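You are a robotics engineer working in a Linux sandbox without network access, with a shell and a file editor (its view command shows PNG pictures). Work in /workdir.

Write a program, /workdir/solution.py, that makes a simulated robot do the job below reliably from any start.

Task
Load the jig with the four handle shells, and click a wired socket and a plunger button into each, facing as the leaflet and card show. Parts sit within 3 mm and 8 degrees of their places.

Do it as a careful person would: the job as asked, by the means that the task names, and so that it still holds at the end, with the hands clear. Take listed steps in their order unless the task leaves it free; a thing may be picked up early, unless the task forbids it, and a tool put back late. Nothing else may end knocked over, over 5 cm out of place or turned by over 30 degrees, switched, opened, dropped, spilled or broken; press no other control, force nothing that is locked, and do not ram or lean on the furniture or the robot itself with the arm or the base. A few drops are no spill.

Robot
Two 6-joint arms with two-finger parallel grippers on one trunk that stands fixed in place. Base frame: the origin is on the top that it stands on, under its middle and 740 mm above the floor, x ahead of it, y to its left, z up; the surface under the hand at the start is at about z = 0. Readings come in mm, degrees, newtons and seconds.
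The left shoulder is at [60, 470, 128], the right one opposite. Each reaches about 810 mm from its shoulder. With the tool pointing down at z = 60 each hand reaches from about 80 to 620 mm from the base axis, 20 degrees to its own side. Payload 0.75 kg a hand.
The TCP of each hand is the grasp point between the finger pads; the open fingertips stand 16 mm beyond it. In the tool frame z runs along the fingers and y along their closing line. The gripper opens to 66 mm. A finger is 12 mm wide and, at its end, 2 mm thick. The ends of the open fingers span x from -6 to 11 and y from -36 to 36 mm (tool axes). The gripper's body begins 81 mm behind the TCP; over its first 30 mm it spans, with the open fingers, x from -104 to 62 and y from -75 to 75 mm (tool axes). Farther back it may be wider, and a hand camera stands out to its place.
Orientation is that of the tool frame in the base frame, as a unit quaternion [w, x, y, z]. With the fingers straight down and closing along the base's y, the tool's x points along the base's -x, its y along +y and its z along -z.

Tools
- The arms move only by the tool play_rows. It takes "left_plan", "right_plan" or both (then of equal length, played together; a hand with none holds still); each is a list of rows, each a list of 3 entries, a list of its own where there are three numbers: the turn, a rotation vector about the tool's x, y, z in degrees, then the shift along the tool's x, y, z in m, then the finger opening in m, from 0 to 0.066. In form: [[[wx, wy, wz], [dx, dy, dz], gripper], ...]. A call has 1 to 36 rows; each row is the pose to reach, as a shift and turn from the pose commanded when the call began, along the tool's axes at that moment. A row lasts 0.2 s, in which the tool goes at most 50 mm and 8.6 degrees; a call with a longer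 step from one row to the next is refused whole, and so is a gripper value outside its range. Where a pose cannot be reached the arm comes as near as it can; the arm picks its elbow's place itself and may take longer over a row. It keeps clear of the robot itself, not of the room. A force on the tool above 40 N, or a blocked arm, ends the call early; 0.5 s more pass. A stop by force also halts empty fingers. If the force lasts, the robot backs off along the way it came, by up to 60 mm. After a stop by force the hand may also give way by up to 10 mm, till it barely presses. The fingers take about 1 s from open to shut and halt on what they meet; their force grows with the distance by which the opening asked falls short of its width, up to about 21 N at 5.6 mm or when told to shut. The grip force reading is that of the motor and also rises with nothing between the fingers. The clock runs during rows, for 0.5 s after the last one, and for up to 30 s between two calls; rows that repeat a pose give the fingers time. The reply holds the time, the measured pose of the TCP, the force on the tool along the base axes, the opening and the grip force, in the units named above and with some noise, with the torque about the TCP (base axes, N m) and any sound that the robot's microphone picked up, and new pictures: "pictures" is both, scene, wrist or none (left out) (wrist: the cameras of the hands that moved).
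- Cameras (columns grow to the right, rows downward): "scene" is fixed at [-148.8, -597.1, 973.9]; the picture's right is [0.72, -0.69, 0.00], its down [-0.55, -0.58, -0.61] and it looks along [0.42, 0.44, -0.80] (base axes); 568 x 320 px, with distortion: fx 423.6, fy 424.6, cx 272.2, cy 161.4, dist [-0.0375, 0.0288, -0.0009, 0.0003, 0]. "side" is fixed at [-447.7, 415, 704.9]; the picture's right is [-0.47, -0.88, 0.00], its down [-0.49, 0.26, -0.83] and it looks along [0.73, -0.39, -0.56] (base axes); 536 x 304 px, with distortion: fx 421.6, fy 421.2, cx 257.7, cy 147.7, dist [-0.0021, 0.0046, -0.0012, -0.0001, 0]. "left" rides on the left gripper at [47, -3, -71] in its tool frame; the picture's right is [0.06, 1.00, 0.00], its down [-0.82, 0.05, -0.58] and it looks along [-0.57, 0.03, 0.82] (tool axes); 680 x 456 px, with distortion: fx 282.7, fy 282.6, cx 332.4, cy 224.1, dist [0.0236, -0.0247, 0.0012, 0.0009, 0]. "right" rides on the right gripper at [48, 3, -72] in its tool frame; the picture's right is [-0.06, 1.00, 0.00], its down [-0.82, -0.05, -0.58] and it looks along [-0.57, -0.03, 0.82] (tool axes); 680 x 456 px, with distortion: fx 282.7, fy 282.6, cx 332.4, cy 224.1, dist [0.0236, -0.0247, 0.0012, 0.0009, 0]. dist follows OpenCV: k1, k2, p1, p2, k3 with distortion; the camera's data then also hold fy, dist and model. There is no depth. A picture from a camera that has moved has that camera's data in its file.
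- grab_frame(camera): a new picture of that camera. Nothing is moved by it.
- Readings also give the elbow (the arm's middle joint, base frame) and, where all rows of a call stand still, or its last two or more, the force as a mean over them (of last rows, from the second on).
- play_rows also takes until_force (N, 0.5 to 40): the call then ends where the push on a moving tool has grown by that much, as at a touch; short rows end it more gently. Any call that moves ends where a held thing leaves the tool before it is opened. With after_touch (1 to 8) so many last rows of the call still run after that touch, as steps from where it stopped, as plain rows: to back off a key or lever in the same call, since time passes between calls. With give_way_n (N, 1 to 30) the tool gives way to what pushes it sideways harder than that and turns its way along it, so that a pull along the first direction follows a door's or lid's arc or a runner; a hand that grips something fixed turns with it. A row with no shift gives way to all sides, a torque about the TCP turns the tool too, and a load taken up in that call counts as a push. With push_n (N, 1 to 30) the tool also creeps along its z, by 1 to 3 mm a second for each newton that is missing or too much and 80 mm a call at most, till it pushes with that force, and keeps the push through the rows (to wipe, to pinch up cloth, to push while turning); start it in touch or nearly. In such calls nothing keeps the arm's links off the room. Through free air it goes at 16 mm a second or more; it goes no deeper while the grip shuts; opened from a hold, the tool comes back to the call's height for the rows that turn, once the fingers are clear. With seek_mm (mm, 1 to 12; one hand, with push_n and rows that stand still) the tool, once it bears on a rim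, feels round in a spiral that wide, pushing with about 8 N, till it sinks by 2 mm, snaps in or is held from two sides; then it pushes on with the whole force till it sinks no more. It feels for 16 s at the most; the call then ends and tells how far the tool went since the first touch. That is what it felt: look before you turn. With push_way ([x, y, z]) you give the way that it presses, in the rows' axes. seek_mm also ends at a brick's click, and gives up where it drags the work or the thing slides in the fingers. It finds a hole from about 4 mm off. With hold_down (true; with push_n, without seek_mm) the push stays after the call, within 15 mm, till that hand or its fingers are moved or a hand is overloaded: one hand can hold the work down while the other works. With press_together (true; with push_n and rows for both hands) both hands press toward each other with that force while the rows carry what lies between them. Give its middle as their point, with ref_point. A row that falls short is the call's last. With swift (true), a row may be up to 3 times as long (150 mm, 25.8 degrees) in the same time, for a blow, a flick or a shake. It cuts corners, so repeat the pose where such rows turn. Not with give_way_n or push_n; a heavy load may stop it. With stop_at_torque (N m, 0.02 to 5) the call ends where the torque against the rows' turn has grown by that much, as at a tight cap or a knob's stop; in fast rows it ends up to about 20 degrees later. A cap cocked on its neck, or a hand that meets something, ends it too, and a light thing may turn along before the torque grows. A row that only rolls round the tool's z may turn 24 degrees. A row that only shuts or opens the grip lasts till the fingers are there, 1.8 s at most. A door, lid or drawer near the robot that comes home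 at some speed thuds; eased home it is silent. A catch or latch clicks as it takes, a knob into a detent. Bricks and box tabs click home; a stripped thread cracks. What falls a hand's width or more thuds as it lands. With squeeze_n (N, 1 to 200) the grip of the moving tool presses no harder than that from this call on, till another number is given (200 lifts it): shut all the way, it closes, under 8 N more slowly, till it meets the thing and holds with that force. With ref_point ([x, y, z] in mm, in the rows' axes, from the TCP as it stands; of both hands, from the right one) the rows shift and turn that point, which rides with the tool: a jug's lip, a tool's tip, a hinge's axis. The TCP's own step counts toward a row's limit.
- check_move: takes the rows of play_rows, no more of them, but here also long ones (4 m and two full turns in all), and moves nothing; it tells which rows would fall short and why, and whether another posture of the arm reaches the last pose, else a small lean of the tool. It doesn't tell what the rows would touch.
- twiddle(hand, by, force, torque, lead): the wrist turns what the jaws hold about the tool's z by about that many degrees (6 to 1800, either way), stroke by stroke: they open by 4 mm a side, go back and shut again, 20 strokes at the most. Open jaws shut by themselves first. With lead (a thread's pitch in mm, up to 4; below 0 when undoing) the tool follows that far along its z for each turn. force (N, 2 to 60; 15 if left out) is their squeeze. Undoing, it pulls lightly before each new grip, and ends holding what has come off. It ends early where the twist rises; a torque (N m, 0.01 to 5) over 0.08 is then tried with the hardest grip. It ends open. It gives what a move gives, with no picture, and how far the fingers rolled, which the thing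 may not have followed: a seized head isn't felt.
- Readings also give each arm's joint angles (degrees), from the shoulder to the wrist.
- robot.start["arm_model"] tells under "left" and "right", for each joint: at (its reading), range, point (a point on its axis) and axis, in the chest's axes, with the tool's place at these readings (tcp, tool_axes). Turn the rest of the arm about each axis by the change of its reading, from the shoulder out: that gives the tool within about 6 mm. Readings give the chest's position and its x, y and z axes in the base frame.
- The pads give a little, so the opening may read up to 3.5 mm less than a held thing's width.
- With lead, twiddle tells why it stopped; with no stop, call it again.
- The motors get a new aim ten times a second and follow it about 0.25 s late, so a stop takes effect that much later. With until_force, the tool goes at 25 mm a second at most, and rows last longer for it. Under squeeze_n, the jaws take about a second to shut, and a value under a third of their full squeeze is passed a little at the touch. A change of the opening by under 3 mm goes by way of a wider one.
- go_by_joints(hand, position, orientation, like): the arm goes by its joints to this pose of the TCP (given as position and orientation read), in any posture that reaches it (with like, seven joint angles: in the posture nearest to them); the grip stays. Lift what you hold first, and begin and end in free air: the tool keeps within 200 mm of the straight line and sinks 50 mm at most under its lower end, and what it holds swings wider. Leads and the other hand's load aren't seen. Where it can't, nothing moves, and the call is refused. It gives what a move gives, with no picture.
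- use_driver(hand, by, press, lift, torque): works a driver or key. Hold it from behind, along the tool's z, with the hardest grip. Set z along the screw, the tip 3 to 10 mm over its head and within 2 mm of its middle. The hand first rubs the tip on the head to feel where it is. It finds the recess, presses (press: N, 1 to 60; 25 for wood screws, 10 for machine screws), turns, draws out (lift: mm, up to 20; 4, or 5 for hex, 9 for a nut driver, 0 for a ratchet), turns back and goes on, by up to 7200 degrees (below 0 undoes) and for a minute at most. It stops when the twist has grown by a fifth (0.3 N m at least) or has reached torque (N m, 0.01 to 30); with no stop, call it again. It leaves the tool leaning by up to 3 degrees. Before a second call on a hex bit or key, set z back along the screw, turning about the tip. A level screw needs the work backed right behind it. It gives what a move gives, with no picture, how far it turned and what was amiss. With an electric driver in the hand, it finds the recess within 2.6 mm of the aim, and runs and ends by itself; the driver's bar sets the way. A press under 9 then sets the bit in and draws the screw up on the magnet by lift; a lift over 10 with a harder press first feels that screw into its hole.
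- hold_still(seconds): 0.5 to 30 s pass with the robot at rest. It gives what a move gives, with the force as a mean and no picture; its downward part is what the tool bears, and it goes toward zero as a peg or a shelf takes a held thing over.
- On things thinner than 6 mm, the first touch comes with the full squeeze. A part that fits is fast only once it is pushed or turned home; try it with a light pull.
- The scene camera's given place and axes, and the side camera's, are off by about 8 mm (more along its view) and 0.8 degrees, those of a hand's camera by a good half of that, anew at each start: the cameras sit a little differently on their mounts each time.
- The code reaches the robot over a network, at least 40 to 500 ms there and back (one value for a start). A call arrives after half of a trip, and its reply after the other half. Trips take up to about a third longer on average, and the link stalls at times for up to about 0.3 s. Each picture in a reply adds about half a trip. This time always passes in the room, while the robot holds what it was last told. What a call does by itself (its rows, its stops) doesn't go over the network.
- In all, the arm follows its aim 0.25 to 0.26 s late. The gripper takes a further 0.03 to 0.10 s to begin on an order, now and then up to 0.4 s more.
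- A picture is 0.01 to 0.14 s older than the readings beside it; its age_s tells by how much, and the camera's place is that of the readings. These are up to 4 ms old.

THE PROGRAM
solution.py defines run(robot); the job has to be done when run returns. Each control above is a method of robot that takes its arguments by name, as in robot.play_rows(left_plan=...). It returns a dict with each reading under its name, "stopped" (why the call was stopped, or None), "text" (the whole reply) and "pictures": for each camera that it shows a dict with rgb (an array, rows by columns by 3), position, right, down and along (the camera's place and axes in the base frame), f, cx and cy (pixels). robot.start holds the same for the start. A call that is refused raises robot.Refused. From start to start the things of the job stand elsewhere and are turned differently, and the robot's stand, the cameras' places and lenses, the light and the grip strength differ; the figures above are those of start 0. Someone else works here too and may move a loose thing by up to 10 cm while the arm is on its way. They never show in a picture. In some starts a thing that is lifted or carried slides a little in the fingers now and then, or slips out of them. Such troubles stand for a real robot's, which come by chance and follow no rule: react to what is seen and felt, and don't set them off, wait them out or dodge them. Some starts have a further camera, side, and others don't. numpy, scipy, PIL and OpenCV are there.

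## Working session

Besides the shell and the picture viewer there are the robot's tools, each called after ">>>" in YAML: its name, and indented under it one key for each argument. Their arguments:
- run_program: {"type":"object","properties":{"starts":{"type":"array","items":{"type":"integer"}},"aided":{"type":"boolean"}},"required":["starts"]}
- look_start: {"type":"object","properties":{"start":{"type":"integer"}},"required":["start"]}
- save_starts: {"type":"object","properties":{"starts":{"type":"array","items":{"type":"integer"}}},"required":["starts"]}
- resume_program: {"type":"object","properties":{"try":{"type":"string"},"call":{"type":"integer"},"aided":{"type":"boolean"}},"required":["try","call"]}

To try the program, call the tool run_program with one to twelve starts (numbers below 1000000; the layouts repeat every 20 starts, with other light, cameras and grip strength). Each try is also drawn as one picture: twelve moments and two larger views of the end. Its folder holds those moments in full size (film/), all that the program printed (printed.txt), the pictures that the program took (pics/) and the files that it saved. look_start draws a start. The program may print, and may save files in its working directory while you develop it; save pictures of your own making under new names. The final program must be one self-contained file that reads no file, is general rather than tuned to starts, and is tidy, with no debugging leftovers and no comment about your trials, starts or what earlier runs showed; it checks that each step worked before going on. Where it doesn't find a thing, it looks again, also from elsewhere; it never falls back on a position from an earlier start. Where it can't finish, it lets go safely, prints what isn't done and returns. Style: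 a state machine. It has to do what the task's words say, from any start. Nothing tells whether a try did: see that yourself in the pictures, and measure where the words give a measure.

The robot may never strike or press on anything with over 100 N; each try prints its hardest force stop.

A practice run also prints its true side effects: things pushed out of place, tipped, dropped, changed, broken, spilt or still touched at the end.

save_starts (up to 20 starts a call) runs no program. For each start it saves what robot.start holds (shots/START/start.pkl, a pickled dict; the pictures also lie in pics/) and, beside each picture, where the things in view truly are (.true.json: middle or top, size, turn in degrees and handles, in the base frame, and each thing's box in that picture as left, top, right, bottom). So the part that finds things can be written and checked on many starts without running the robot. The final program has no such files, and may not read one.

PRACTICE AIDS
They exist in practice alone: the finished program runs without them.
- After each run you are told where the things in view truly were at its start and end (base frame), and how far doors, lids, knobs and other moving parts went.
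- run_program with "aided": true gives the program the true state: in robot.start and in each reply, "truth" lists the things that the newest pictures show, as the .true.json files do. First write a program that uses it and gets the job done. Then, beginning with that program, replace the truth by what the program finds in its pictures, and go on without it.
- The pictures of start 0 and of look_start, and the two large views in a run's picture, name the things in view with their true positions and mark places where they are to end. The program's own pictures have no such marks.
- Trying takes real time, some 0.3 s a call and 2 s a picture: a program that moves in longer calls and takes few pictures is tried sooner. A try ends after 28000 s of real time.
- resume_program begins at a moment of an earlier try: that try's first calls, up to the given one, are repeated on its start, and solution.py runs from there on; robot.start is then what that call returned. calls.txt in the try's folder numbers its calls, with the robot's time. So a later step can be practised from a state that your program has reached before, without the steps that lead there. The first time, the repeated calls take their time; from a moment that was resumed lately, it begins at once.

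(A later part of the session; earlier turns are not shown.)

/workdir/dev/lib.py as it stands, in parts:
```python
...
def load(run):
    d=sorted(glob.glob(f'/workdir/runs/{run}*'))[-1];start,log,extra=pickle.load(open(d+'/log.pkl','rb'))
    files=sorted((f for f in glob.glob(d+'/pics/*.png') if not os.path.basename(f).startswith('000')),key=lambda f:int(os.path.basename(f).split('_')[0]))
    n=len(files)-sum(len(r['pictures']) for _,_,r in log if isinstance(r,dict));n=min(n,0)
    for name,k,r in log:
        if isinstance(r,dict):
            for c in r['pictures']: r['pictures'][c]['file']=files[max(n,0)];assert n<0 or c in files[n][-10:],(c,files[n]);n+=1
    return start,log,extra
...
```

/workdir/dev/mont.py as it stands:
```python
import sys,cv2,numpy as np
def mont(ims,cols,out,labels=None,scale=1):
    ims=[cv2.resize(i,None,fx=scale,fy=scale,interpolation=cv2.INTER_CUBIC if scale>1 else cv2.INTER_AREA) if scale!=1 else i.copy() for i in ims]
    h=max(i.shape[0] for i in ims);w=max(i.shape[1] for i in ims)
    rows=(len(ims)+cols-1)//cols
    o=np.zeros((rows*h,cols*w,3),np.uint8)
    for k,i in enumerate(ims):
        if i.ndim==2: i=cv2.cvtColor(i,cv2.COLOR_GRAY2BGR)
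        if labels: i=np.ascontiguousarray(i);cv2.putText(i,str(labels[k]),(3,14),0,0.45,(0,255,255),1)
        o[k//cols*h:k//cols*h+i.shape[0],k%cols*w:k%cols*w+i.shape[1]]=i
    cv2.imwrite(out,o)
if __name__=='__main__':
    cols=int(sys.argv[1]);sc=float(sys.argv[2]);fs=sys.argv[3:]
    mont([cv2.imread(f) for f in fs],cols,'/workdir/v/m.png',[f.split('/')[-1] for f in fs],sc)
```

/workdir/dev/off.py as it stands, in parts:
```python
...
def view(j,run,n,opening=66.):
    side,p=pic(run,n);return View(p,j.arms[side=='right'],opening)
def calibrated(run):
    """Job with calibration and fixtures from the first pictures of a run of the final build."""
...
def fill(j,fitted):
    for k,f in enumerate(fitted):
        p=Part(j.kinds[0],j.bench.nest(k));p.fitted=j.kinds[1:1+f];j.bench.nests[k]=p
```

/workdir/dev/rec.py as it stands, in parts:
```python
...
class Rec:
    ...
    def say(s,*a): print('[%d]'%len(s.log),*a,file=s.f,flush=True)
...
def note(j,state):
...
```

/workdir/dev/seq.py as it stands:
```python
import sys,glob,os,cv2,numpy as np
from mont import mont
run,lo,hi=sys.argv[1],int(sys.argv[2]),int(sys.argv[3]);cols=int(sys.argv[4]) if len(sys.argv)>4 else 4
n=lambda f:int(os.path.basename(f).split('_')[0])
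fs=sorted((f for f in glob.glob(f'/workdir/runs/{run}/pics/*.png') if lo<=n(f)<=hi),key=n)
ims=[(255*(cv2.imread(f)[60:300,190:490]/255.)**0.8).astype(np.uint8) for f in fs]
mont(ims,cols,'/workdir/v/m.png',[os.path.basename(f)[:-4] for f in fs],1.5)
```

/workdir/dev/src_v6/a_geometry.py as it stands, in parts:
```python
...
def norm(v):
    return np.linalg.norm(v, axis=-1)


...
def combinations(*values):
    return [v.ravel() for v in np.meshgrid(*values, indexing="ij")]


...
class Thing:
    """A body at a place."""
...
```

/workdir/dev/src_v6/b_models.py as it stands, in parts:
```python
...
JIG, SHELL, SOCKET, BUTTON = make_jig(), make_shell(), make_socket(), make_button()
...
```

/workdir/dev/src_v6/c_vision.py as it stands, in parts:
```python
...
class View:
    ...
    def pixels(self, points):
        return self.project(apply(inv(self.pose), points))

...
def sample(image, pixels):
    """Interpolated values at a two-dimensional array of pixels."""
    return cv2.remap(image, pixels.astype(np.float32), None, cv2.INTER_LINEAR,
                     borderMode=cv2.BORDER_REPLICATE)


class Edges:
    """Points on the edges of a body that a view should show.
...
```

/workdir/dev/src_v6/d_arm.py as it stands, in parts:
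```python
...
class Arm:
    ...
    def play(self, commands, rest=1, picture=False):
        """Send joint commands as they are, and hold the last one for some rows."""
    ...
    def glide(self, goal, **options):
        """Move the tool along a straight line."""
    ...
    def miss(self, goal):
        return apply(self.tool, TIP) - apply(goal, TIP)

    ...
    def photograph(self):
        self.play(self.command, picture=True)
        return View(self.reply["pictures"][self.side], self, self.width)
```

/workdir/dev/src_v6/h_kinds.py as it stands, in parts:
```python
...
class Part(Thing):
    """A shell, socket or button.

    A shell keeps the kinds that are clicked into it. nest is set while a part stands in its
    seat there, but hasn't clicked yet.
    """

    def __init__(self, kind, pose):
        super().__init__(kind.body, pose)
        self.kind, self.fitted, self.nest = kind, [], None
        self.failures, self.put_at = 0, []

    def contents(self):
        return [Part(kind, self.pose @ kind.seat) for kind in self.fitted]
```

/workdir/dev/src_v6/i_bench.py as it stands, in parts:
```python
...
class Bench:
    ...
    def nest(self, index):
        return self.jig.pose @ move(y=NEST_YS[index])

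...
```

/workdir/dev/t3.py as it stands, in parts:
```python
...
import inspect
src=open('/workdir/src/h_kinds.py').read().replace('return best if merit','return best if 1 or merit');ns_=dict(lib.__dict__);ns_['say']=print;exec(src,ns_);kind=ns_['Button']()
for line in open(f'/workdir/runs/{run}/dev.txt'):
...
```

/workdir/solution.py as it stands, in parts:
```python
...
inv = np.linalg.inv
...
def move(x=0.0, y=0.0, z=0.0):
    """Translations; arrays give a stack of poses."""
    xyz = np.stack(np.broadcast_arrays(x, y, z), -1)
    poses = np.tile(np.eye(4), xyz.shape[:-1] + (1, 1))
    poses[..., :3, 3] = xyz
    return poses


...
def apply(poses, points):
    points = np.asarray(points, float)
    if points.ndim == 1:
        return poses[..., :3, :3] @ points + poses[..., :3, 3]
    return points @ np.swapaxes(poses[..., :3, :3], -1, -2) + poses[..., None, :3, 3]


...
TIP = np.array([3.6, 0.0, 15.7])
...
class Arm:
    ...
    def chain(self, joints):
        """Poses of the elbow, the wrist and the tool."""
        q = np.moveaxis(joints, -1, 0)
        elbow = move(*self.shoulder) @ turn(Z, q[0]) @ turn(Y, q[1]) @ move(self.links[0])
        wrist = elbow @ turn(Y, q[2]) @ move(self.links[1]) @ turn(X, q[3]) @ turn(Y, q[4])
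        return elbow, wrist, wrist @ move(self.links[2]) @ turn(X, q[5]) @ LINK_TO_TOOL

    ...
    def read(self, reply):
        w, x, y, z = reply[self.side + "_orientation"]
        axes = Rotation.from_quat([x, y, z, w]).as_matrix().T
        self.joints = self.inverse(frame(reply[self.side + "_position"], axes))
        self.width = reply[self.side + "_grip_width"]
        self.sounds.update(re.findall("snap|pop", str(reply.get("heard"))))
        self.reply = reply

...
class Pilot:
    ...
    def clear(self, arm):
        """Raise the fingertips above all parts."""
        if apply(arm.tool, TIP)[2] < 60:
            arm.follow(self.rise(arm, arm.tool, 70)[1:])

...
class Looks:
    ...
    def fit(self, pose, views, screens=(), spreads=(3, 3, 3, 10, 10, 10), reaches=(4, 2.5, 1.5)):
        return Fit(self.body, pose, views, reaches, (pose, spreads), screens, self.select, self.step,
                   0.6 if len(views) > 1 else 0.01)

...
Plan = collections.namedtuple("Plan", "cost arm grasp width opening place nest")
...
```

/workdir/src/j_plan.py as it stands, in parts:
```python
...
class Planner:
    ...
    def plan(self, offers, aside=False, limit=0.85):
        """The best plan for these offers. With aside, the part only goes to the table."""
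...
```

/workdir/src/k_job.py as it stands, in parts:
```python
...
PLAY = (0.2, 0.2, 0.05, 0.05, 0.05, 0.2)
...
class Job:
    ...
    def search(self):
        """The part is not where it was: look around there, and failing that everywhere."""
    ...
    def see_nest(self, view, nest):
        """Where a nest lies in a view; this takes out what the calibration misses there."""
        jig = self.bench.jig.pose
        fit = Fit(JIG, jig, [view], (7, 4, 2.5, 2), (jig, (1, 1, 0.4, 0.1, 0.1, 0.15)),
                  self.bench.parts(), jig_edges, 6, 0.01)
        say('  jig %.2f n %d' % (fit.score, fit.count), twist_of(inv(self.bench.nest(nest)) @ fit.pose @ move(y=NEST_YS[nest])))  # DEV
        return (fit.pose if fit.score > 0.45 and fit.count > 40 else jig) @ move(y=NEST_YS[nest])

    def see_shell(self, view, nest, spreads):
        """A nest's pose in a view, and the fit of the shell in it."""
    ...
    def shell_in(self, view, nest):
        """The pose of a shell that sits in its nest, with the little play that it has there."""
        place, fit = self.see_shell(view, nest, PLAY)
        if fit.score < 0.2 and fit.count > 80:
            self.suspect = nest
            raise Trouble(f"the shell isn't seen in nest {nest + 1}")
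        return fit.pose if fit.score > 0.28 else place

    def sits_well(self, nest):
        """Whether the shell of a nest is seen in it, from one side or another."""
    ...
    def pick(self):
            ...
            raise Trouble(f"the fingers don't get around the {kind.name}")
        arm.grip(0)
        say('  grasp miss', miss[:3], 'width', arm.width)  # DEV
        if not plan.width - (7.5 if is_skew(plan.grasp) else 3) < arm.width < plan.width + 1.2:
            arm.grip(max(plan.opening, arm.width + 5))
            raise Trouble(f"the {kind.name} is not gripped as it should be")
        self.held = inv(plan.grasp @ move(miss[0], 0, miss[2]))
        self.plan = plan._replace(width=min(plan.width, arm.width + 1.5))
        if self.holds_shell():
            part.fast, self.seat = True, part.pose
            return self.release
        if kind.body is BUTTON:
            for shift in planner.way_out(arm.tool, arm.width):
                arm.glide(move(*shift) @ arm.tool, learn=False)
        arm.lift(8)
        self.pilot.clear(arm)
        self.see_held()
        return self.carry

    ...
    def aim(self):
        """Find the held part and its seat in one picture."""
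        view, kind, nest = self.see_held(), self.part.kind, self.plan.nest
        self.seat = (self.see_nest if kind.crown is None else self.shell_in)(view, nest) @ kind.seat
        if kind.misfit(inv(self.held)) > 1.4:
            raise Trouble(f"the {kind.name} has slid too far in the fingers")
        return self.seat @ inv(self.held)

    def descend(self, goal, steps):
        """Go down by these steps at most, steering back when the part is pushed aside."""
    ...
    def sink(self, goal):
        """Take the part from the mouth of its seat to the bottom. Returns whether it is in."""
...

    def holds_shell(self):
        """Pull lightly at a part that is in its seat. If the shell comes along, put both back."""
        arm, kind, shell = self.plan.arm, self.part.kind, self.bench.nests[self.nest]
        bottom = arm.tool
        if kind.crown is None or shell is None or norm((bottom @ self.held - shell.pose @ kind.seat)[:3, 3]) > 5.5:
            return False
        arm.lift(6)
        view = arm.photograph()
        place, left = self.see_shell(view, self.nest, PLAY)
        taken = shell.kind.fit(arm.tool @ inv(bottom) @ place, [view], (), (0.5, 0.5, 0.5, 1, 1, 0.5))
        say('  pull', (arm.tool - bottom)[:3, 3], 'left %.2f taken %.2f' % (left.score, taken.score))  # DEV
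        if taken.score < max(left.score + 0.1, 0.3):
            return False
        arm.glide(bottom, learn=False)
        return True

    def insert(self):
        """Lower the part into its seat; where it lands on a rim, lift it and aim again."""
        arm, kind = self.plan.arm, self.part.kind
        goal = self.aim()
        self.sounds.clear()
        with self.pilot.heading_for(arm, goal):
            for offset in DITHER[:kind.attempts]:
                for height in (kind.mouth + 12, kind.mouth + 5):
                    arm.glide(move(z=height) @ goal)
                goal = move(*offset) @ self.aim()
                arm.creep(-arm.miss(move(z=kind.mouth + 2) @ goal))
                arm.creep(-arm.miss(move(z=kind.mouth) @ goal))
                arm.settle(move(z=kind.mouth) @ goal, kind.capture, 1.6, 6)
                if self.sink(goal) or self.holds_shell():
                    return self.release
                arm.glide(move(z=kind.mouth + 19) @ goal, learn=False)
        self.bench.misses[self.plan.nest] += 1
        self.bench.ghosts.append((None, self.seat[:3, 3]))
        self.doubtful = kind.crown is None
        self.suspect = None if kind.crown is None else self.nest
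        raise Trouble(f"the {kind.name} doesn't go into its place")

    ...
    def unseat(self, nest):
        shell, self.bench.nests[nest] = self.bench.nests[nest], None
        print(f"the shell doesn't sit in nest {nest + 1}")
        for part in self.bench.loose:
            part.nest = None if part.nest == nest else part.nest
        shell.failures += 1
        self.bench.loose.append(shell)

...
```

```bash
cd /workdir && python - <<'E'
p='src/k_job.py';s=open(p).read()
a='''            part.fast, self.seat = True, part.pose
'''
s=s.replace(a,a+'''            self.sounds.clear()
''');open(p,'w').write(s)
p='src/h_kinds.py';s=open(p).read()
s=s.replace('''seat there, but hasn't clicked yet.
''','''seat there, but hasn't clicked yet; it is fast if it then turns out to carry its shell.
''').replace('''self.failures, self.put_at = 0, []''','''self.failures, self.put_at, self.fast = 0, [], False''');open(p,'w').write(s)
E
./build.sh dev; cd dev; cat > t5.py <<'E'
from off import *
import types
run='043_start166';j=calibrated(run);fill(j,[1,1,2,2]);b=j.bench;kind=j.kinds[2];arm=j.arms[1]
g=globals()
for n in (846,862,872,876):
    v=view(j,run,n,8.);place,fit=j.see_shell(v,1,PLAY)
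    print(n,'left %.2f'%fit.score,[round(b.nests[1].kind.fit(move(z=z)@place,[v],(),(0.5,0.5,0.5,1,1,0.5)).score,2) for z in (3,5,6,7,8,9)])
v=view(j,run,872,8.);tool=v.pose@inv(arm.mount);seat=j.shell_in(v,1)@kind.seat
print('tip',apply(inv(seat)@tool,TIP))
part=Part(kind,move(z=1.5)@seat);j.part,j.nest,j.aside,j.held,j.seat=part,1,False,inv(tool)@part.pose,seat;b.loose=[part]
j.plan=Plan(1.,arm,inv(j.held),9.2,18.7,seat,1);arm.opening=0.;j.surveys=2
start=pickle.load(open('/workdir/shots/166/start.pkl','rb'))
import w1
src=open('/workdir/solution.py').read()
class R: pending=None;log=[None]*872;snaps=[]
j.robot=R;note(j,j.insert)
pickle.dump((start,R.log,R.snaps),open(f'/workdir/runs/{run}/log.pkl','wb'))
E
python t5.py
cat > hook166.py <<'E'
def HOOK(j):
    r=j.robot
    for a in j.arms:
        a.read(r.now);a.command=a.joints.copy()
    a=j.arms[1]
    say('truth',[(t['name'],t.get('middle')) for t in r.now.get('truth',[]) if 'button' in t['name']])
    a.back=None
    T=a.chain(a.joints)[2];q=Rotation.from_matrix(T[:3,:3]).as_quat()
    say('width',a.width,a.reply['text'][:600])
    raise SystemExit
E
cd ..; dev/res.sh 043_start166 872 1100 && cat dev/hook166.py >> solution.py
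```

```text
2626 solution.py
[222.51 -44.53   0.2   -0.18   0.02  -0.12   1.53  -0.43   0.51  -1.69   1.32   3.25  -0.23   0.64  -0.15   0.71  -1.35  -0.56   0.5    0.27   0.25  -0.96  -2.61  -0.21
  -4.66  -5.12   6.09   0.22  -0.32  -0.3   -0.71   1.35  -0.13]
846 left 0.52 [np.float64(0.46), np.float64(0.35), np.float64(0.36), np.float64(0.33), np.float64(0.12), np.float64(0.26)]
862 left 0.43 [np.float64(0.32), np.float64(0.25), np.float64(0.13), np.float64(0.32), np.float64(0.28), np.float64(0.27)]
872 left 0.28 [np.float64(0.35), np.float64(0.38), np.float64(0.35), np.float64(0.3), np.float64(0.26), np.float64(0.1)]
876 left 0.17 [np.float64(0.13), np.float64(0.13), np.float64(0.14), np.float64(0.14), np.float64(0.13), np.float64(0.13)]
tip [ 0.55 -0.47 13.16]
2626 solution.pyTraceback (most recent call last):
  File "/workdir/dev/t5.py", line 16, in <module>
    j.robot=R;note(j,j.insert)
              ^^^^
NameError: name 'note' is not defined. Did you mean: 'None'?
```

```bash
cd /workdir && sed -n '/^def sample/,/^class Fit/p' src/c_vision.py | head -90; sed -n 1,36p src/c_vision.py; head -12 dev/w1.py
```

```text
def sample(image, pixels):
    """Interpolated values at a two-dimensional array of pixels."""
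    return cv2.remap(image, pixels.astype(np.float32), None, cv2.INTER_LINEAR,
                     borderMode=cv2.BORDER_REPLICATE)


class Edges:
    """Points on the edges of a body that a view should show.

    screens are things that may hide some of them.
    """

    def __init__(self, body, pose, view, screens=(), step=4.0):
        to_camera = inv(view.pose) @ pose
        eye = inv(to_camera)[:3, 3]
        facing = np.einsum("ekd,ed->ek", body.normals, eye - body.ends[:, 0]) > 0
        sharp = (body.normals[:, 0] * body.normals[:, 1]).sum(1) < 0.6
        inside = apply(to_camera, body.ends)
        which = np.nonzero(((facing[:, 0] != facing[:, 1]) | (facing.all(1) & sharp))
                           & (inside[..., 2] > 8).any(1))[0]
        ends = view.project(inside[which])
        lengths = np.minimum(norm(ends[:, 0] - ends[:, 1]), 150 * step) / step
        counts = np.maximum(lengths.round().astype(int), 1)
        share = (np.arange(counts.sum()) - np.repeat(counts.cumsum() - counts, counts) + 0.5)
        share /= np.repeat(counts, counts)
        edge, self.weights = np.repeat(which, counts), np.repeat(lengths / counts, counts)
        self.along = body.ends[edge, 1] - body.ends[edge, 0]
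        self.points = body.ends[edge, 0] + self.along * share[:, None]
        self.outward = body.normals[edge].sum(1)
        self.pixels = view.project(apply(to_camera, self.points))
        self.keep(view.shows(self.pixels) & (self.weights > 0.1))

        distance, rays = norm(self.points - eye), unit(self.points - eye)
        across = unit(np.cross(self.along, rays))
        across *= np.where((across * self.outward).sum(1) < 0, -1, 1)[:, None]
        ahead = view.project(apply(to_camera, self.points + 0.01 * unit(self.along))) - self.pixels
        aside = view.project(apply(to_camera, self.points + 0.01 * across)) - self.pixels
        self.normals = unit(ahead[:, ::-1] * [-1, 1])
        self.normals *= np.sign((self.normals * aside).sum(1))[:, None]
        probes = unit(np.vstack([rays - across * 0.001, rays + across * 0.003, rays]))
        depth, solid, normal = [a.reshape(3, len(rays), *a.shape[1:]) for a in body.cast(eye, probes)]
        self.inner, self.outer = np.where(solid[:2] < 0, OPEN_AIR, body.materials[solid[:2]])
        depth = np.minimum(depth, 1e4)
        self.brink = depth[1] - distance > 2
        real = (self.inner != self.outer) | self.brink | ((normal[0] * normal[1]).sum(1) < 0.75)
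        real &= (depth[2] > distance - 0.2) & (solid[0] >= 0)
        for screen in screens:
            to_screen = inv(screen.pose) @ pose
            hidden = screen.body.cast(apply(to_screen, eye), probes @ to_screen[:3, :3].T)[0]
            real &= hidden.reshape(3, -1)[[0, 2]].min(0) > distance - 0.3
        self.keep(real)

    def keep(self, which):
        for name, values in list(vars(self).items()):
            setattr(self, name, values[which])
        return self

    def signatures(self):
        """The colour step that is expected from the outer to the inner side of each point."""
        bold = np.isin(self.outer, (BLACK, RED)) & (self.inner != RED)
        steps = np.where(bold[:, None], -SIGNATURES[self.outer], SIGNATURES[self.inner])
        return steps * (self.inner != self.outer)[:, None]

    def search(self, view, reach):
        """How far along its normal each point's edge is seen, and how strong that edge is."""
        if len(self.pixels) == 0:
            return np.zeros(0), np.zeros(0)
        offsets = np.arange(-reach - 1.25, reach + 1.3, 0.5)
        line = self.pixels[:, None] + self.normals[:, None] * offsets[:, None]
        side = self.normals[:, None, ::-1] * [-1, 1]
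        colours = sum(sample(view.image, line + k * side) for k in (-1, 0, 1)) / 3
        steps, offsets = colours[:, :-3] - colours[:, 3:], (offsets[:-3] + offsets[3:]) / 2
        strength = norm(steps) / np.sqrt(3)
        low, mid, high = strength[:, :-2], strength[:, 1:-1], strength[:, 2:]
        right_way = np.einsum("nkc,nc->nk", steps[:, 1:-1], self.signatures()) >= 0
        peaks = np.where((mid >= low) & (mid >= high) & right_way, mid, 0)
        best = (np.sqrt(peaks) * np.exp(-0.5 * (offsets[1:-1] / reach) ** 2)).argmax(1)
        at = np.arange(len(best)), best
        fine = (low[at] - high[at]) / (2 * np.minimum(low[at] - 2 * mid[at] + high[at], -1e-6))
        return offsets[1:-1][best] + 0.5 * np.clip(fine, -1, 1), peaks[at]


class Fit:
# --------------------------------------------------------------------------- pictures

class View:
    """A picture with its camera. For a hand camera, pose follows the calibration."""

    def __init__(self, picture, arm=None, opening=None):
        self.rgb = picture["rgb"]
        self.image = cv2.GaussianBlur(self.rgb.astype(np.float32), (0, 0), 0.6)
        self.focal = np.array([picture["f"], picture.get("fy", picture["f"])])
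        self.middle = np.array([picture["cx"], picture["cy"]]) - 0.5
        self.lens = np.array(picture.get("dist", np.zeros(5)), float)
        self.pose = frame(picture["position"], [picture[k] for k in ("right", "down", "along")])
        self.arm, self.opening, self.tints = arm, opening, {}
        self.free = np.zeros(self.rgb.shape[:2], np.uint8)
        self.free[3:-3, 3:-3] = 1
        if arm is not None:
            self.joints = arm.inverse(self.pose @ inv(arm.told_mount))
            self.update()

    def update(self):
        self.pose = self.arm.tool_at(self.joints) @ self.arm.mount
        self.free[3:-3, 3:-3] = 1
        covered = np.zeros_like(self.free)
        for solid in (finger(self.opening, -42), box(-60, 22, 2, 60, -62, -42) + self.opening / 2 * Y):
            for corners in (solid, mirrored(solid)):
                inside = apply(inv(self.arm.mount), corners)
                pixels = inside[:, :2] / np.maximum(inside[:, 2:], 3) * self.focal + self.middle
                cv2.fillConvexPoly(covered, cv2.convexHull(pixels.round().astype(np.int32)), 1)
        self.free[cv2.dilate(covered, np.ones((7, 7), np.uint8)) > 0] = 0

    def placed(self, pose):
        """The same picture with the camera's pose given in another frame."""
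        other = copy.copy(self)
        other.pose = pose
        return other

from lib import *
import lib;exec(open('/workdir/dev/rec.py').read(),lib.__dict__);lib.say=lambda *a:None
class World:
    def __init__(s,run):
        s.start,s.log,s.snaps=load(run)
        if not s.snaps: s.snaps=pickle.load(open(f'/workdir/runs/{run}/snaps.pkl','rb'))
    def job(s,call,state=None):
        sn=[x for x in s.snaps if x['call']<=call and state in (None,x['state'])][-1];r=Fake(s.start);r.pending=sn;r.log=[];r.snaps=[];j=Job(r);lib.note(j,j.choose);j.sn=sn;return j
    def view(s,j,call):
        r=s.log[call-1][2];side=list(r['pictures'])[0];a=j.arms[side=='right'];a.read(r);return View(withrgb(r['pictures'][side]),a,a.width)
    def calls(s,lo=0,hi=1e9): return [i+1 for i,(n,k,r) in enumerate(s.log) if isinstance(r,dict) and r['pictures'] and lo<i+1<=hi]
```

```bash
cd /workdir/dev && cat > t5.py <<'E'
from off import *
import lib
run='043_start166';j=calibrated(run);fill(j,[1,1,2,2]);b=j.bench;kind=j.kinds[2];arm=j.arms[1]
def taken_along(thing, before, after):
    points = apply(thing.pose, Edges(thing.body, thing.pose, before, (), 2.0).points)
    around = np.stack(combinations((-2, 0, 2), (-2, 0, 2)), 1)
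    here, there = before.pixels(points), after.pixels(points)
    def patches(view, pixels):
        values = sample(np.log(view.image.mean(2) + 8), pixels[:, None] + around)
        values -= values.mean(1, keepdims=True)
        return values / (norm(values)[:, None] + 0.1)
    shares = np.linspace(-0.2, 1.2, 15)
    likeness = [(patches(before, here) * patches(after, there + share * (here - there))).sum(1).mean() for share in shares]
    print(np.round(likeness,2))
    return shares[np.argmax(likeness)]
for m,n in ((872,876),(862,846),(867,846),(846,843),(798,795),(1034,1031),(1081,1078),(675,665)):
    u,v=view(j,run,m,8.),view(j,run,n,8.);k=1 if m<1050 and m>700 else 0
    print(m,n,(v.eye-u.eye).round(1),taken_along(Thing(SHELL,j.see_nest(u,k)),u,v))
E
python t5.py
```

```text
[0.07 0.09 0.08 0.07 0.09 0.08 0.09 0.11 0.1  0.09 0.08 0.06 0.05 0.1  0.09]
872 876 [-0.2 -1.3  8.9] 0.49999999999999994
[0.2  0.22 0.2  0.1  0.04 0.04 0.06 0.05 0.04 0.02 0.01 0.01 0.02 0.04 0.03]
862 846 [-0.1 -1.   8.4] -0.10000000000000002
[ 0.22  0.23  0.28  0.18  0.01 -0.03 -0.    0.03  0.06  0.05  0.03  0.03  0.03  0.02  0.03]
867 846 [-0.1 -1.2  8.7] -2.7755575615628914e-17
[ 0.16  0.3   0.31  0.05 -0.02  0.    0.    0.01  0.01  0.01  0.01  0.02  0.02  0.02  0.02]
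846 843 [ 0.1 -2.  16.4] -2.7755575615628914e-17
[ 0.06  0.17  0.45  0.11 -0.07  0.    0.04 -0.   -0.03  0.    0.05  0.04 -0.   -0.02  0.01]
798 795 [-1.6 -6.7 13.5] -2.7755575615628914e-17
[-0.    0.31  0.37  0.05 -0.08 -0.13 -0.02  0.13 -0.04 -0.06  0.05  0.04 -0.02 -0.05  0.  ]
1034 1031 [-1.9 -6.1  7.6] -2.7755575615628914e-17
[ 0.41  0.46  0.53  0.44  0.24  0.17  0.1   0.01 -0.07 -0.11 -0.11 -0.11 -0.09 -0.09 -0.1 ]
1081 1078 [-0.2 -1.6 17.8] -2.7755575615628914e-17
[0.05 0.05 0.06 0.09 0.12 0.1  0.07 0.06 0.08 0.09 0.1  0.1  0.09 0.08 0.06]
675 665 [-0.4 -1.6  9. ] 0.19999999999999996
```

```bash
cd /workdir && cat > solution.py <<'E'
def run(robot):
    r=robot.start
    print(r['text'][:900])
    r=robot.grab_frame(camera='right')
    for t in r['truth']:
        if 'button' in t['name'] or 'shell' in t['name']: print({k:v for k,v in t.items() if k!='box'})
E
grep -n "end \[" runs/03[0-5]*/dev.txt | awk '{print}' | wc -l; python - <<'E'
import glob,re
# all button sink sequences with more than one round
for f in sorted(glob.glob('/workdir/runs/0[23]*/dev.txt')):
    kind=None;seq=[]
    for l in open(f):
        if '==' in l:
            if seq and kind and 'button' in kind and (len(seq)>1): print(f.split('/')[-2],' | '.join(seq),'->',l.split('==')[1].strip()[:10])
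            kind=l;seq=[]
        m=re.search(r'end (\[.*\]) h(\S+) (\d)',l)
        if m: seq.append(re.sub(r'\s+',' ',m.group(1))+' s'+m.group(3))
E
```

```text
310
032_start86 [0.23 1.55 2.47] s0 | [0.42 0.09 1.97] s0 -> release pl
034_start115 [0.21 0.9 2.63] s0 | [ 0.2 -0.83 2.55] s0 | [0.19 1. 2.52] s0 | [0.75 0.83 2.68] s0 | [-0.21 0.66 2.48] s0 | [ 0.39 -0.03 -1.21] s1 -> release pl
034_start116 [0.11 1.21 5.18] s0 | [-0.76 -0.47 -0.06] s1 -> release pl
035_start121 [-0.61 1.03 4.79] s0 | [ 0.1 -0.89 -0.04] s1 -> release pl
```

>>> resume_program:
  try: "043_start166"
  call: 872
  aided: true

```text
start 166: the program ran to its end; ended at 1296 s after 1 calls; force stops 0; side effects: none; picture: runs/045_start166/film.png
truly, at the start (base frame, mm): handle shell middle [65.0, 103.0, 14.0], turned -178.0 degrees; handle shell middle [485.0, 258.0, 14.0], turned 125.0 degrees; handle shell middle [292.0, 134.0, 19.0], turned 2.0 degrees; handle shell middle [359.0, 235.0, 24.0], turned -92.0 degrees; wired socket middle [326.0, -229.0, 2.0], turned 148.0 degrees; plunger button middle [251.0, -226.0, 10.0], turned 60.0 degrees; wired socket middle [322.0, -94.0, 3.0], turned -143.0 degrees; plunger button middle [348.0, -78.0, 10.0], turned -94.0 degrees; wired socket middle [46.0, -334.0, 2.0], turned 36.0 degrees; plunger button middle [396.0, -289.0, 10.0], turned -102.0 degrees; wired socket middle [364.0, -193.0, 2.0], turned -27.0 degrees; plunger button middle [239.0, -400.0, 10.0], turned -40.0 degrees; leaflet middle [511.0, -45.0, 133.0], turned -90.0 degrees; narrow foam tray middle [257.0, 230.0, 8.0], turned -88.0 degrees; long parts block middle [232.0, -304.0, 14.0], turned -93.0 degrees; detail card middle [559.0, -418.0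, 133.0], turned -89.0 degrees
truly, at the end (base frame, mm): handle shell middle [217.0, -153.0, 24.0], turned 0.0 degrees; handle shell middle [218.0, 63.0, 24.0], turned 0.0 degrees; handle shell middle [355.0, -102.0, 14.0], turned 167.0 degrees; handle shell middle [218.0, -10.0, 24.0], turned 0.0 degrees; wired socket middle [227.0, -5.0, 20.0], turned 1.0 degrees; wired socket middle [345.0, -104.0, 10.0], turned 169.0 degrees; plunger button middle [238.0, 50.0, 21.0], turned 0.0 degrees; wired socket middle [226.0, -148.0, 20.0], turned 0.0 degrees; plunger button middle [339.0, -84.0, 11.0], turned 168.0 degrees; wired socket middle [227.0, 68.0, 20.0], turned 2.0 degrees; plunger button middle [239.0, -400.0, 10.0], turned -40.0 degrees; detail card middle [559.0, -418.0, 133.0], turned -89.0 degrees; long parts block middle [232.0, -304.0, 14.0], turned -93.0 degrees; narrow foam tray middle [256.0, 231.0, 8.0], turned -88.0 degrees; leaflet middle [511.0, -45.0, 133.0], turned -90.0 degrees
time: 1296.1
left_position: [179.5, -14.0, 174.4]
left_orientation: [0.082, 0.49, 0.866, -0.053]
left_contact_force: [-3.7, 16.6, -3.9]
left_mean force: [-3.6, 15.9, -4.27]
left_torque: [0.33, 0.17, 0.01]
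left_grip_width: 66.0
left_grasp_force: 0.2
left_joint angles: [77.3, 20.7, 0.0, 72.6, -3.0, 76.0, 18.7]
left_elbow: [96.1, 312.0, 388.0]
right_position: [321.4, -441.8, 255.2]
right_orientation: [-0.014, 0.006, 1.0, 0.008]
right_contact_force: [7.9, 1.3, 4.3]
right_mean force: [8.87, 1.79, 5.02]
right_torque: [0.02, 0.28, 0.04]
right_grip_width: 66.0
right_grasp_force: 0.0
right_joint angles: [5.3, -17.0, 0.0, 102.7, 1.1, 95.9, 6.1]
right_elbow: [29.1, -473.2, 431.8]
left joints allow a turn about the tool's z of: [190.0, -150.0]
chest position: [-0.0, 0.0, 127.9]
chest axes: [[1.0, 0.0, 0.0], [0.0, 1.0, 0.0], [0.0, 0.0, 1.0]]
{'name': 'handle shell', 'centre': [217.0, -153.0, 24.0], 'size': [105.0, 44.0, 27.0], 'yaw': 0.0, 'tilt': 0, 'foot_top_z': [10.0, 37.0]}
{'name': 'handle shell', 'centre': [218.0, 63.0, 24.0], 'size': [105.0, 44.0, 27.0], 'yaw': 0.0, 'tilt': 0, 'foot_top_z': [10.0, 37.0]}
{'name': 'handle shell', 'centre': [355.0, -102.0, 14.0], 'size': [105.0, 44.0, 27.0], 'yaw': 167.0, 'tilt': 0, 'foot_top_z': [0.0, 27.0]}
{'name': 'handle shell', 'centre': [218.0, -10.0, 24.0], 'size': [105.0, 44.0, 27.0], 'yaw': 0.0, 'tilt': 0, 'foot_top_z': [10.0, 37.0]}
{'name': 'plunger button', 'centre': [238.0, -23.0, 21.0], 'size': [11.0, 9.0, 19.0], 'yaw': 0.0, 'tilt': 0, 'foot_top_z': [12.0, 31.0]}
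{'name': 'plunger button', 'centre': [238.0, 50.0, 21.0], 'size': [11.0, 9.0, 19.0], 'yaw': 0.0, 'tilt': 0, 'foot_top_z': [12.0, 31.0]}
{'name': 'plunger button', 'centre': [339.0, -84.0, 11.0], 'size': [11.0, 9.0, 19.0], 'yaw': 168.0, 'tilt': 0, 'foot_top_z': [2.0, 21.0]}
{'name': 'plunger button', 'centre': [239.0, -400.0, 10.0], 'size': [11.0, 9.0, 19.0], 'yaw': -40.0, 'tilt': 0, 'foot_top_z': [0.0, 19.0]}
```

```bash
cd /workdir && python - <<'E'
import re
p='src/k_job.py';s=open(p).read()
def rep(a,b):
    global s
    assert s.count(a)==1,a
    s=s.replace(a,b)
rep('''        if self.holds_shell():
            part.fast, self.seat = True, part.pose
            self.sounds.clear()
            return self.release
''','')
i=s.index('    def holds_shell(self):');k=s.index('    def insert(self):')
s=s[:i]+'''    def is_fast(self, goal, before):
        """Pull at a part that seems not to be in. If its shell comes along, put both back.

        before is a picture from the height to which it is pulled, with the shell in its nest.
        """
        arm, part = self.plan.arm, self.part
        bottom = arm.tool
        if part.kind.crown is None or arm.miss(goal)[2] > 0.85 * part.kind.mouth:
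            return False
        arm.glide(move(z=part.kind.mouth + 5) @ goal, learn=False)
        then, now = (self.see_shell(view, self.nest, PLAY)[1].score for view in (before, arm.photograph()))
        say('  pull', (arm.tool - bottom)[:3, 3], 'then %.2f now %.2f' % (then, now))  # DEV
        part.fast = now < 0.55 * then
        if part.fast:
            arm.glide(bottom, learn=False)
        return part.fast

'''+s[k:]
rep('''                goal = move(*offset) @ self.aim()
''','''                goal = move(*offset) @ self.aim()
                before = arm.latest_view()
''')
rep('self.sink(goal) or self.holds_shell()','self.sink(goal) or self.is_fast(goal, before)')
rep('''        for part in self.bench.loose:
            part.nest = None if part.nest == nest else part.nest
''','''        for part in [part for part in self.bench.loose if part.nest == nest]:
            part.nest = None
            if part.fast:
                self.bench.loose.remove(part)
                shell.fitted.append(part.kind)
''')
open(p,'w').write(s)
p='src/d_arm.py';s=open(p).read()
rep('''        self.play(self.command, picture=True)
        return View''','''        self.play(self.command, picture=True)
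        return self.latest_view()

    def latest_view(self):
        return View''')
open(p,'w').write(s)
p='src/h_kinds.py';s=open(p).read()
rep("it is fast if it then turns out to carry its shell.","it is fast once a pull at it has lifted the shell.")
open(p,'w').write(s)
E
cat > dev/hookj.py <<'E'
def HOOK(j):
    r=j.robot
    for a in j.arms:
        a.read(r.now);T=a.chain(a.joints)[2];q=Rotation.from_matrix(T[:3,:3]).as_quat()
        a.command=a.joints.copy();a.read(r.go_by_joints(hand=a.side,position=T[:3,3].tolist(),orientation=[float(q[3]),*map(float,q[:3])]))
    j.bench.lacks=lambda kind: kind.body is BUTTON and not j.bench.loose and j.kinds[2] not in j.bench.nests[2].fitted
    j.wanting=lambda kind:[2] if kind.body is BUTTON and kind not in j.bench.nests[2].fitted else []
    j.inspect=lambda:say('sits',j.sits_well(2))
    def survey(): raise SystemExit
    j.survey=survey;sink=j.sink;n=[0]
    def fake(goal):
        n[0]+=1
        if n[0]==1:
            j.descend(goal,[2]);return False
        ok=sink(goal);say('sink',ok,dict(j.sounds));j.sounds.clear();return False
    j.sink=fake
    return j.check_seat
E
dev/res.sh 038_start146 862 1150 && cat dev/hookj.py >> solution.py
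```

```text
2630 solution.py
```

>>> resume_program:
  try: "038_start146"
  call: 862

```text
start 146: the program ran to its end; ended at 1628 s after 120 calls; force stops 0; side effects: none; picture: runs/046_start146/film.png
truly, at the start (base frame, mm): handle shell middle [65.0, 103.0, 14.0], turned -178.0 degrees; handle shell middle [485.0, 258.0, 14.0], turned 125.0 degrees; handle shell middle [292.0, 134.0, 19.0], turned 2.0 degrees; handle shell middle [359.0, 235.0, 24.0], turned -92.0 degrees; wired socket middle [326.0, -229.0, 2.0], turned 148.0 degrees; plunger button middle [251.0, -226.0, 10.0], turned 60.0 degrees; wired socket middle [322.0, -94.0, 3.0], turned -143.0 degrees; plunger button middle [348.0, -78.0, 10.0], turned -94.0 degrees; wired socket middle [46.0, -334.0, 2.0], turned 36.0 degrees; plunger button middle [396.0, -289.0, 10.0], turned -102.0 degrees; wired socket middle [364.0, -193.0, 2.0], turned -27.0 degrees; plunger button middle [239.0, -400.0, 10.0], turned -40.0 degrees; leaflet middle [511.0, -45.0, 133.0], turned -90.0 degrees; narrow foam tray middle [257.0, 230.0, 8.0], turned -88.0 degrees; long parts block middle [232.0, -304.0, 14.0], turned -93.0 degrees; detail card middle [559.0, -418.0, 133.0], turned -89.0 degrees
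truly, at the end (base frame, mm): handle shell middle [216.0, -154.0, 24.0], turned 0.0 degrees; handle shell middle [216.0, 63.0, 24.0], turned 0.0 degrees; handle shell middle [217.0, -81.0, 24.0], turned 0.0 degrees; handle shell middle [320.0, 1.0, 26.0], turned 23.0 degrees; wired socket middle [227.0, -76.0, 20.0], turned -1.0 degrees; plunger button middle [342.0, -4.0, 17.0], turned 26.0 degrees; wired socket middle [226.0, 68.0, 20.0], turned -2.0 degrees; plunger button middle [236.0, 49.0, 21.0], turned 0.0 degrees; wired socket middle [226.0, -149.0, 20.0], turned -1.0 degrees; plunger button middle [396.0, -289.0, 10.0], turned -102.0 degrees; plunger button middle [239.0, -400.0, 10.0], turned -40.0 degrees; detail card middle [559.0, -418.0, 133.0], turned -89.0 degrees; long parts block middle [232.0, -304.0, 14.0], turned -93.0 degrees; narrow foam tray middle [257.0, 231.0, 8.0], turned -88.0 degrees
ted'
choose: 'NoneType' object has no attribute 'fitted'
choose: 'NoneType' object has no attribute 'fitted'
choose: 'NoneType' object has no attribute 'fitted'
choose: 'NoneType' object has no attribute 'fitted'
choose: 'NoneType' object has no attribute 'fitted'
choose: 'NoneType' object has no attribute 'fitted'
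choose: 'NoneType' object has no attribute 'fitted'
choose: 'NoneType' object has no attribute 'fitted'
choose: 'NoneType' object has no attribute 'fitted'
choose: 'NoneType' object has no attribute 'fitted'
choose: 'NoneType' object has no attribute 'fitted'
choose: 'NoneType' object has no attribute 'fitted'
choose: 'NoneType' object has no attribute 'fitted'
choose: 'NoneType' object has no attribute 'fitted'
choose: 'NoneType' object has no attribute 'fitted'
choose: 'NoneType' object has no attribute 'fitted'
choose: 'NoneType' object has no attribute 'fitted'
choose: 'NoneType' object has no attribute 'fitted'
choose: 'NoneType' object has no attribute 'fitted'
choose: 'NoneType' object has no attribute 'fitted'
choose: 'NoneType' object has no attribute 'fitted'
choose: 'NoneType' object has no attribute 'fitted'
choose: 'NoneType' object has no attribute 'fitted'
choose: 'NoneType' object has no attribute 'fitted'
choose: 'NoneType' object has no attribute 'fitted'
choose: 'NoneType' object has no attribute 'fitted'
choose: 'NoneType' object has no attribute 'fitted'
choose: 'NoneType' object has no attribute 'fitted'
choose: 'NoneType' object has no attribute 'fitted'
choose: 'NoneType' object has no attribute 'fitted'
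choose: 'NoneType' object has no attribute 'fitted'
choose: 'NoneType' object has no attribute 'fitted'
choose: 'NoneType' object has no attribute 'fitted'
choose: 'NoneType' object has no attribute 'fitted'
choose: 'NoneType' object has no attribute 'fitted'
choose: 'NoneType' object has no attribute 'fitted'
choose: 'NoneType' object has no attribute 'fitted'
choose: 'NoneType' object has no attribute 'fitted'
choose: 'NoneType' object has no attribute 'fitted'
choose: 'NoneType' object has no attribute 'fitted'
choose: 'NoneType' object has no attribute 'fitted'
choose: 'NoneType' object has no attribute 'fitted'
choose: 'NoneType' object has no attribute 'fitted'
choose: 'NoneType' object has no attribute 'fitted'
choose: 'NoneType' object has no attribute 'fitted'
Not done: nest 1 has no plunger button; nest 2 has no plunger button; nest 3 has no handle shell; nest 3 has no wired socket; nest 3 has no plunger button
```

```bash
cd /workdir && cp dev/final_v2.py solution.py; cut -c1-170 $(ls -d runs/*_start146 | tail -1)/dev.txt | tail -50
```

```text
    state = state()
  File "solution.py", line 2099, in choose
    nests, parts = self.wanting(kind), [part for part in usable if part.kind is kind]
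                   ~~~~~~~~~~~~^^^^^^
  File "solution.py", line 2638, in <lambda>
    j.wanting=lambda kind:[2] if kind.body is BUTTON and kind not in j.bench.nests[2].fitted else []
                                                                     ^^^^^^^^^^^^^^^^^^^^^^^
AttributeError: 'NoneType' object has no attribute 'fitted'

[980] == recover None 2 None
[980] == choose None 2 None
[980] TROUBLE 'NoneType' object has no attribute 'fitted' Traceback (most recent call last):
  File "solution.py", line 1963, in run
    state = state()
  File "solution.py", line 2099, in choose
    nests, parts = self.wanting(kind), [part for part in usable if part.kind is kind]
                   ~~~~~~~~~~~~^^^^^^
  File "solution.py", line 2638, in <lambda>
    j.wanting=lambda kind:[2] if kind.body is BUTTON and kind not in j.bench.nests[2].fitted else []
                                                                     ^^^^^^^^^^^^^^^^^^^^^^^
AttributeError: 'NoneType' object has no attribute 'fitted'

[980] == recover None 2 None
[980] == choose None 2 None
[980] TROUBLE 'NoneType' object has no attribute 'fitted' Traceback (most recent call last):
  File "solution.py", line 1963, in run
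    state = state()
  File "solution.py", line 2099, in choose
    nests, parts = self.wanting(kind), [part for part in usable if part.kind is kind]
                   ~~~~~~~~~~~~^^^^^^
  File "solution.py", line 2638, in <lambda>
    j.wanting=lambda kind:[2] if kind.body is BUTTON and kind not in j.bench.nests[2].fitted else []
                                                                     ^^^^^^^^^^^^^^^^^^^^^^^
AttributeError: 'NoneType' object has no attribute 'fitted'

[980] == recover None 2 None
[980] == choose None 2 None
[980] TROUBLE 'NoneType' object has no attribute 'fitted' Traceback (most recent call last):
  File "solution.py", line 1963, in run
    state = state()
  File "solution.py", line 2099, in choose
    nests, parts = self.wanting(kind), [part for part in usable if part.kind is kind]
                   ~~~~~~~~~~~~^^^^^^
  File "solution.py", line 2638, in <lambda>
    j.wanting=lambda kind:[2] if kind.body is BUTTON and kind not in j.bench.nests[2].fitted else []
                                                                     ^^^^^^^^^^^^^^^^^^^^^^^
AttributeError: 'NoneType' object has no attribute 'fitted'

[980] == recover None 2 None
[982] rss 215 cpu 10.508661558
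```

```bash
cd /workdir && grep '^\[' runs/046_start146/dev.txt | grep -v "NoneType\|== choose None\|== recover None" | cut -c1-170 | head -70; cd dev; python seq.py 046_start146 0 5000 5
```

```text
[867]   jig 0.63 n 235 [-0.85  0.2   0.19  0.02  0.06 -0.06]
[867]   shell 0.58 n 277 [ 0.   -0.71 -0.04  0.01  0.    0.04]
[867]   seated 0.21 n 57 [  0.53   1.35   1.69   4.59 -12.6    2.77]
[873]   jig 0.80 n 326 [ 0.01  0.2  -0.36 -0.05 -0.1   0.02]
[873]   shell 0.78 n 332 [-0.23 -0.55  0.08  0.01  0.01 -0.  ]
[873]   seated 0.21 n 67 [-0.36  0.12  1.89 -4.58 -5.57 -2.23]
[880]   jig 0.57 n 225 [-0.34  0.06 -0.09  0.11  0.06 -0.04]
[880]   shell 0.59 n 244 [-0.11 -0.54 -0.02  0.04 -0.01 -0.11]
[880]   seated 0.51 n 28 [-0.21 -0.1   0.46 -0.85  5.38  2.88]
[880] == look plunger button 2 None
[896]   jig 0.58 n 208 [ 0.18 -0.14  0.53  0.07 -0.02  0.02]
[896]   shell 0.58 n 294 [ 0.02 -0.71 -0.03  0.03  0.   -0.15]
[896]   jig 0.74 n 255 [-0.32  0.3  -0.12  0.04 -0.08  0.  ]
[896]   shell 0.73 n 268 [-0.36 -0.49  0.04  0.   -0.   -0.01]
[896]   jig 0.60 n 373 [-0.6   0.18  0.24  0.04  0.19  0.01]
[896]   shell 0.63 n 287 [-0.36 -0.56 -0.03  0.01 -0.02  0.15]
[896]   among [ 19.2 -10.3  11.9] y1 up [ 0.01 -0.53  0.85] score 0.61 n 174 fault 0.0 merit 0.26
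[896]   nest 2 True
[896] == pick plunger button 2 None
[896]   plan left cost 3.8 w 9.2/18.7 tip [ 0.   0.2 14.1] back [0.   0.13 0.99] camx [ 0.   1.  -0.1] slant 40/8 -> nest 2 [242.3 -21.   21.4] y0 up [0. 0. 1.] ease 64.8
[903]   hover 0.51 n 52 [0.4  0.21 0.09] [-0.05  0.83 -0.13]
[911]   grasp miss [ 0.84 -0.36  0.57] width 8.2
[914]   held 0.45 0.45 n 43 w 8.2 [ 0.05  0.18 -0.11  0.6   0.17 -0.07] tip [-0.09  0.9  13.54]
[914] == carry plunger button 2 left
[916] == insert plunger button 2 left
[917]   held 0.45 0.45 n 45 w 8.2 [-0.01  0.64 -0.43  0.71  0.29  0.22] tip [-0.15  0.43 13.97]
[917]   jig 0.75 n 227 [-0.18  0.24 -0.09 -0.01 -0.11  0.03]
[917]   shell 0.70 n 432 [-0.25  0.27  0.07 -0.    0.01  0.54]
[920]   held 0.51 0.51 n 47 w 8.2 [-0.41  0.33 -0.25  1.93  0.08 -0.07] tip [ 0.25  0.58 14.2 ]
[920]   jig 0.66 n 194 [ 0.15  0.1  -0.19 -0.01 -0.11  0.04]
[920]   shell 0.73 n 470 [-0.17  0.24  0.03 -0.03 -0.    0.54]
[928]    at [-0.76  0.78  3.93] 0
[931]   jig 0.66 n 194 [ 0.15  0.1  -0.19 -0.01 -0.11  0.04]
[931]   shell 0.73 n 470 [-0.17  0.24  0.03 -0.03 -0.    0.54]
[931]   jig 0.66 n 200 [-0.09  0.28 -0.    0.02 -0.15  0.03]
[931]   shell 0.40 n 463 [-0.62  0.8   0.    0.02  0.01  0.28]
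[931]   pull [-1.87  3.07 -0.2 ] then 0.73 now 0.40
[935]   held 0.32 0.32 n 45 w 7.9 [ 0.07  0.27  0.08 -0.82  0.09  0.08] tip [ 0.16  0.11 14.13]
[935]   jig 0.67 n 187 [-0.19  0.25 -0.27  0.01 -0.13  0.06]
[935]   shell 0.23 n 467 [ 0.89 -0.85 -0.   -0.02 -0.01 -0.25]
[941]    at [0.19 0.29 4.97] 1
[942]    at [0.39 0.09 4.97] 1
[943]    at [0.36 0.42 3.26] 1
[944]    at [ 0.97 -0.31  1.77] 1
[945]    end [-0.16 -0.53  0.34] h14.5 1
[945] sink True {'snap': 1}
[947]   jig 0.67 n 187 [-0.19  0.25 -0.27  0.01 -0.13  0.06]
[947]   shell 0.23 n 467 [ 0.89 -0.85 -0.   -0.02 -0.01 -0.25]
[947]   jig 0.68 n 187 [-0.21  0.24 -0.02 -0.01 -0.14  0.05]
[947]   shell 0.19 n 458 [ 0.67 -1.14  0.   -0.01 -0.    0.02]
[947]   pull [-0.9  -0.08  6.89] then 0.23 now 0.19
[951]   held 0.49 0.49 n 44 w 7.9 [ 0.32  0.02 -0.22  0.88 -0.09  0.11] tip [-0.15  0.3  14.35]
[951]   jig 0.65 n 187 [-0.07  0.27 -0.12 -0.   -0.11  0.06]
[951]   shell 0.15 n 465 [ 0.72 -1.09 -0.01  0.   -0.   -0.12]
[951] TROUBLE the shell isn't seen in nest 3 
[951] == recover plunger button 2 left
[953] == carry plunger button 2 left
[953]   replan left cost 3.3 w 9.2/18.7 tip [-0.1  0.3 14.3] back [-0.01  0.19  0.98] camx [ 0.   1.  -0.2] slant 10/11 -> nest None [346.    0.    9.6] y24 up [0. 0. 1.]
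[955] == set_down plunger button 2 left
[956]   held 0.53 0.53 n 44 w 7.9 [-0.02 -0.12  0.05  0.42 -0.27  0.07] tip [-0.06  0.53 14.29]
[961]   down [ 1.92 -2.62  6.78]
[963] == choose plunger button 2 left
[963] == check_nest None 2 None
[968]   jig 0.76 n 276 [ 0.04  0.25 -0.05  0.04 -0.03  0.01]
[968]   shell 0.18 n 267 [ 0.7   1.05  0.78  1.22 -0.16  0.12]
[974]   jig 0.64 n 285 [-0.23 -0.12  0.4   0.17  0.07  0.  ]
[974]   shell 0.12 n 269 [-0.38  0.13  0.32 -0.28 -0.48 -0.41]
[980]   jig 0.61 n 396 [ 0.28  0.25  0.08  0.03 -0.04  0.03]
[980]   shell 0.16 n 234 [-1.78  1.07 -0.13 -0.74  1.12 -0.29]
[982] rss 215 cpu 10.508661558
```

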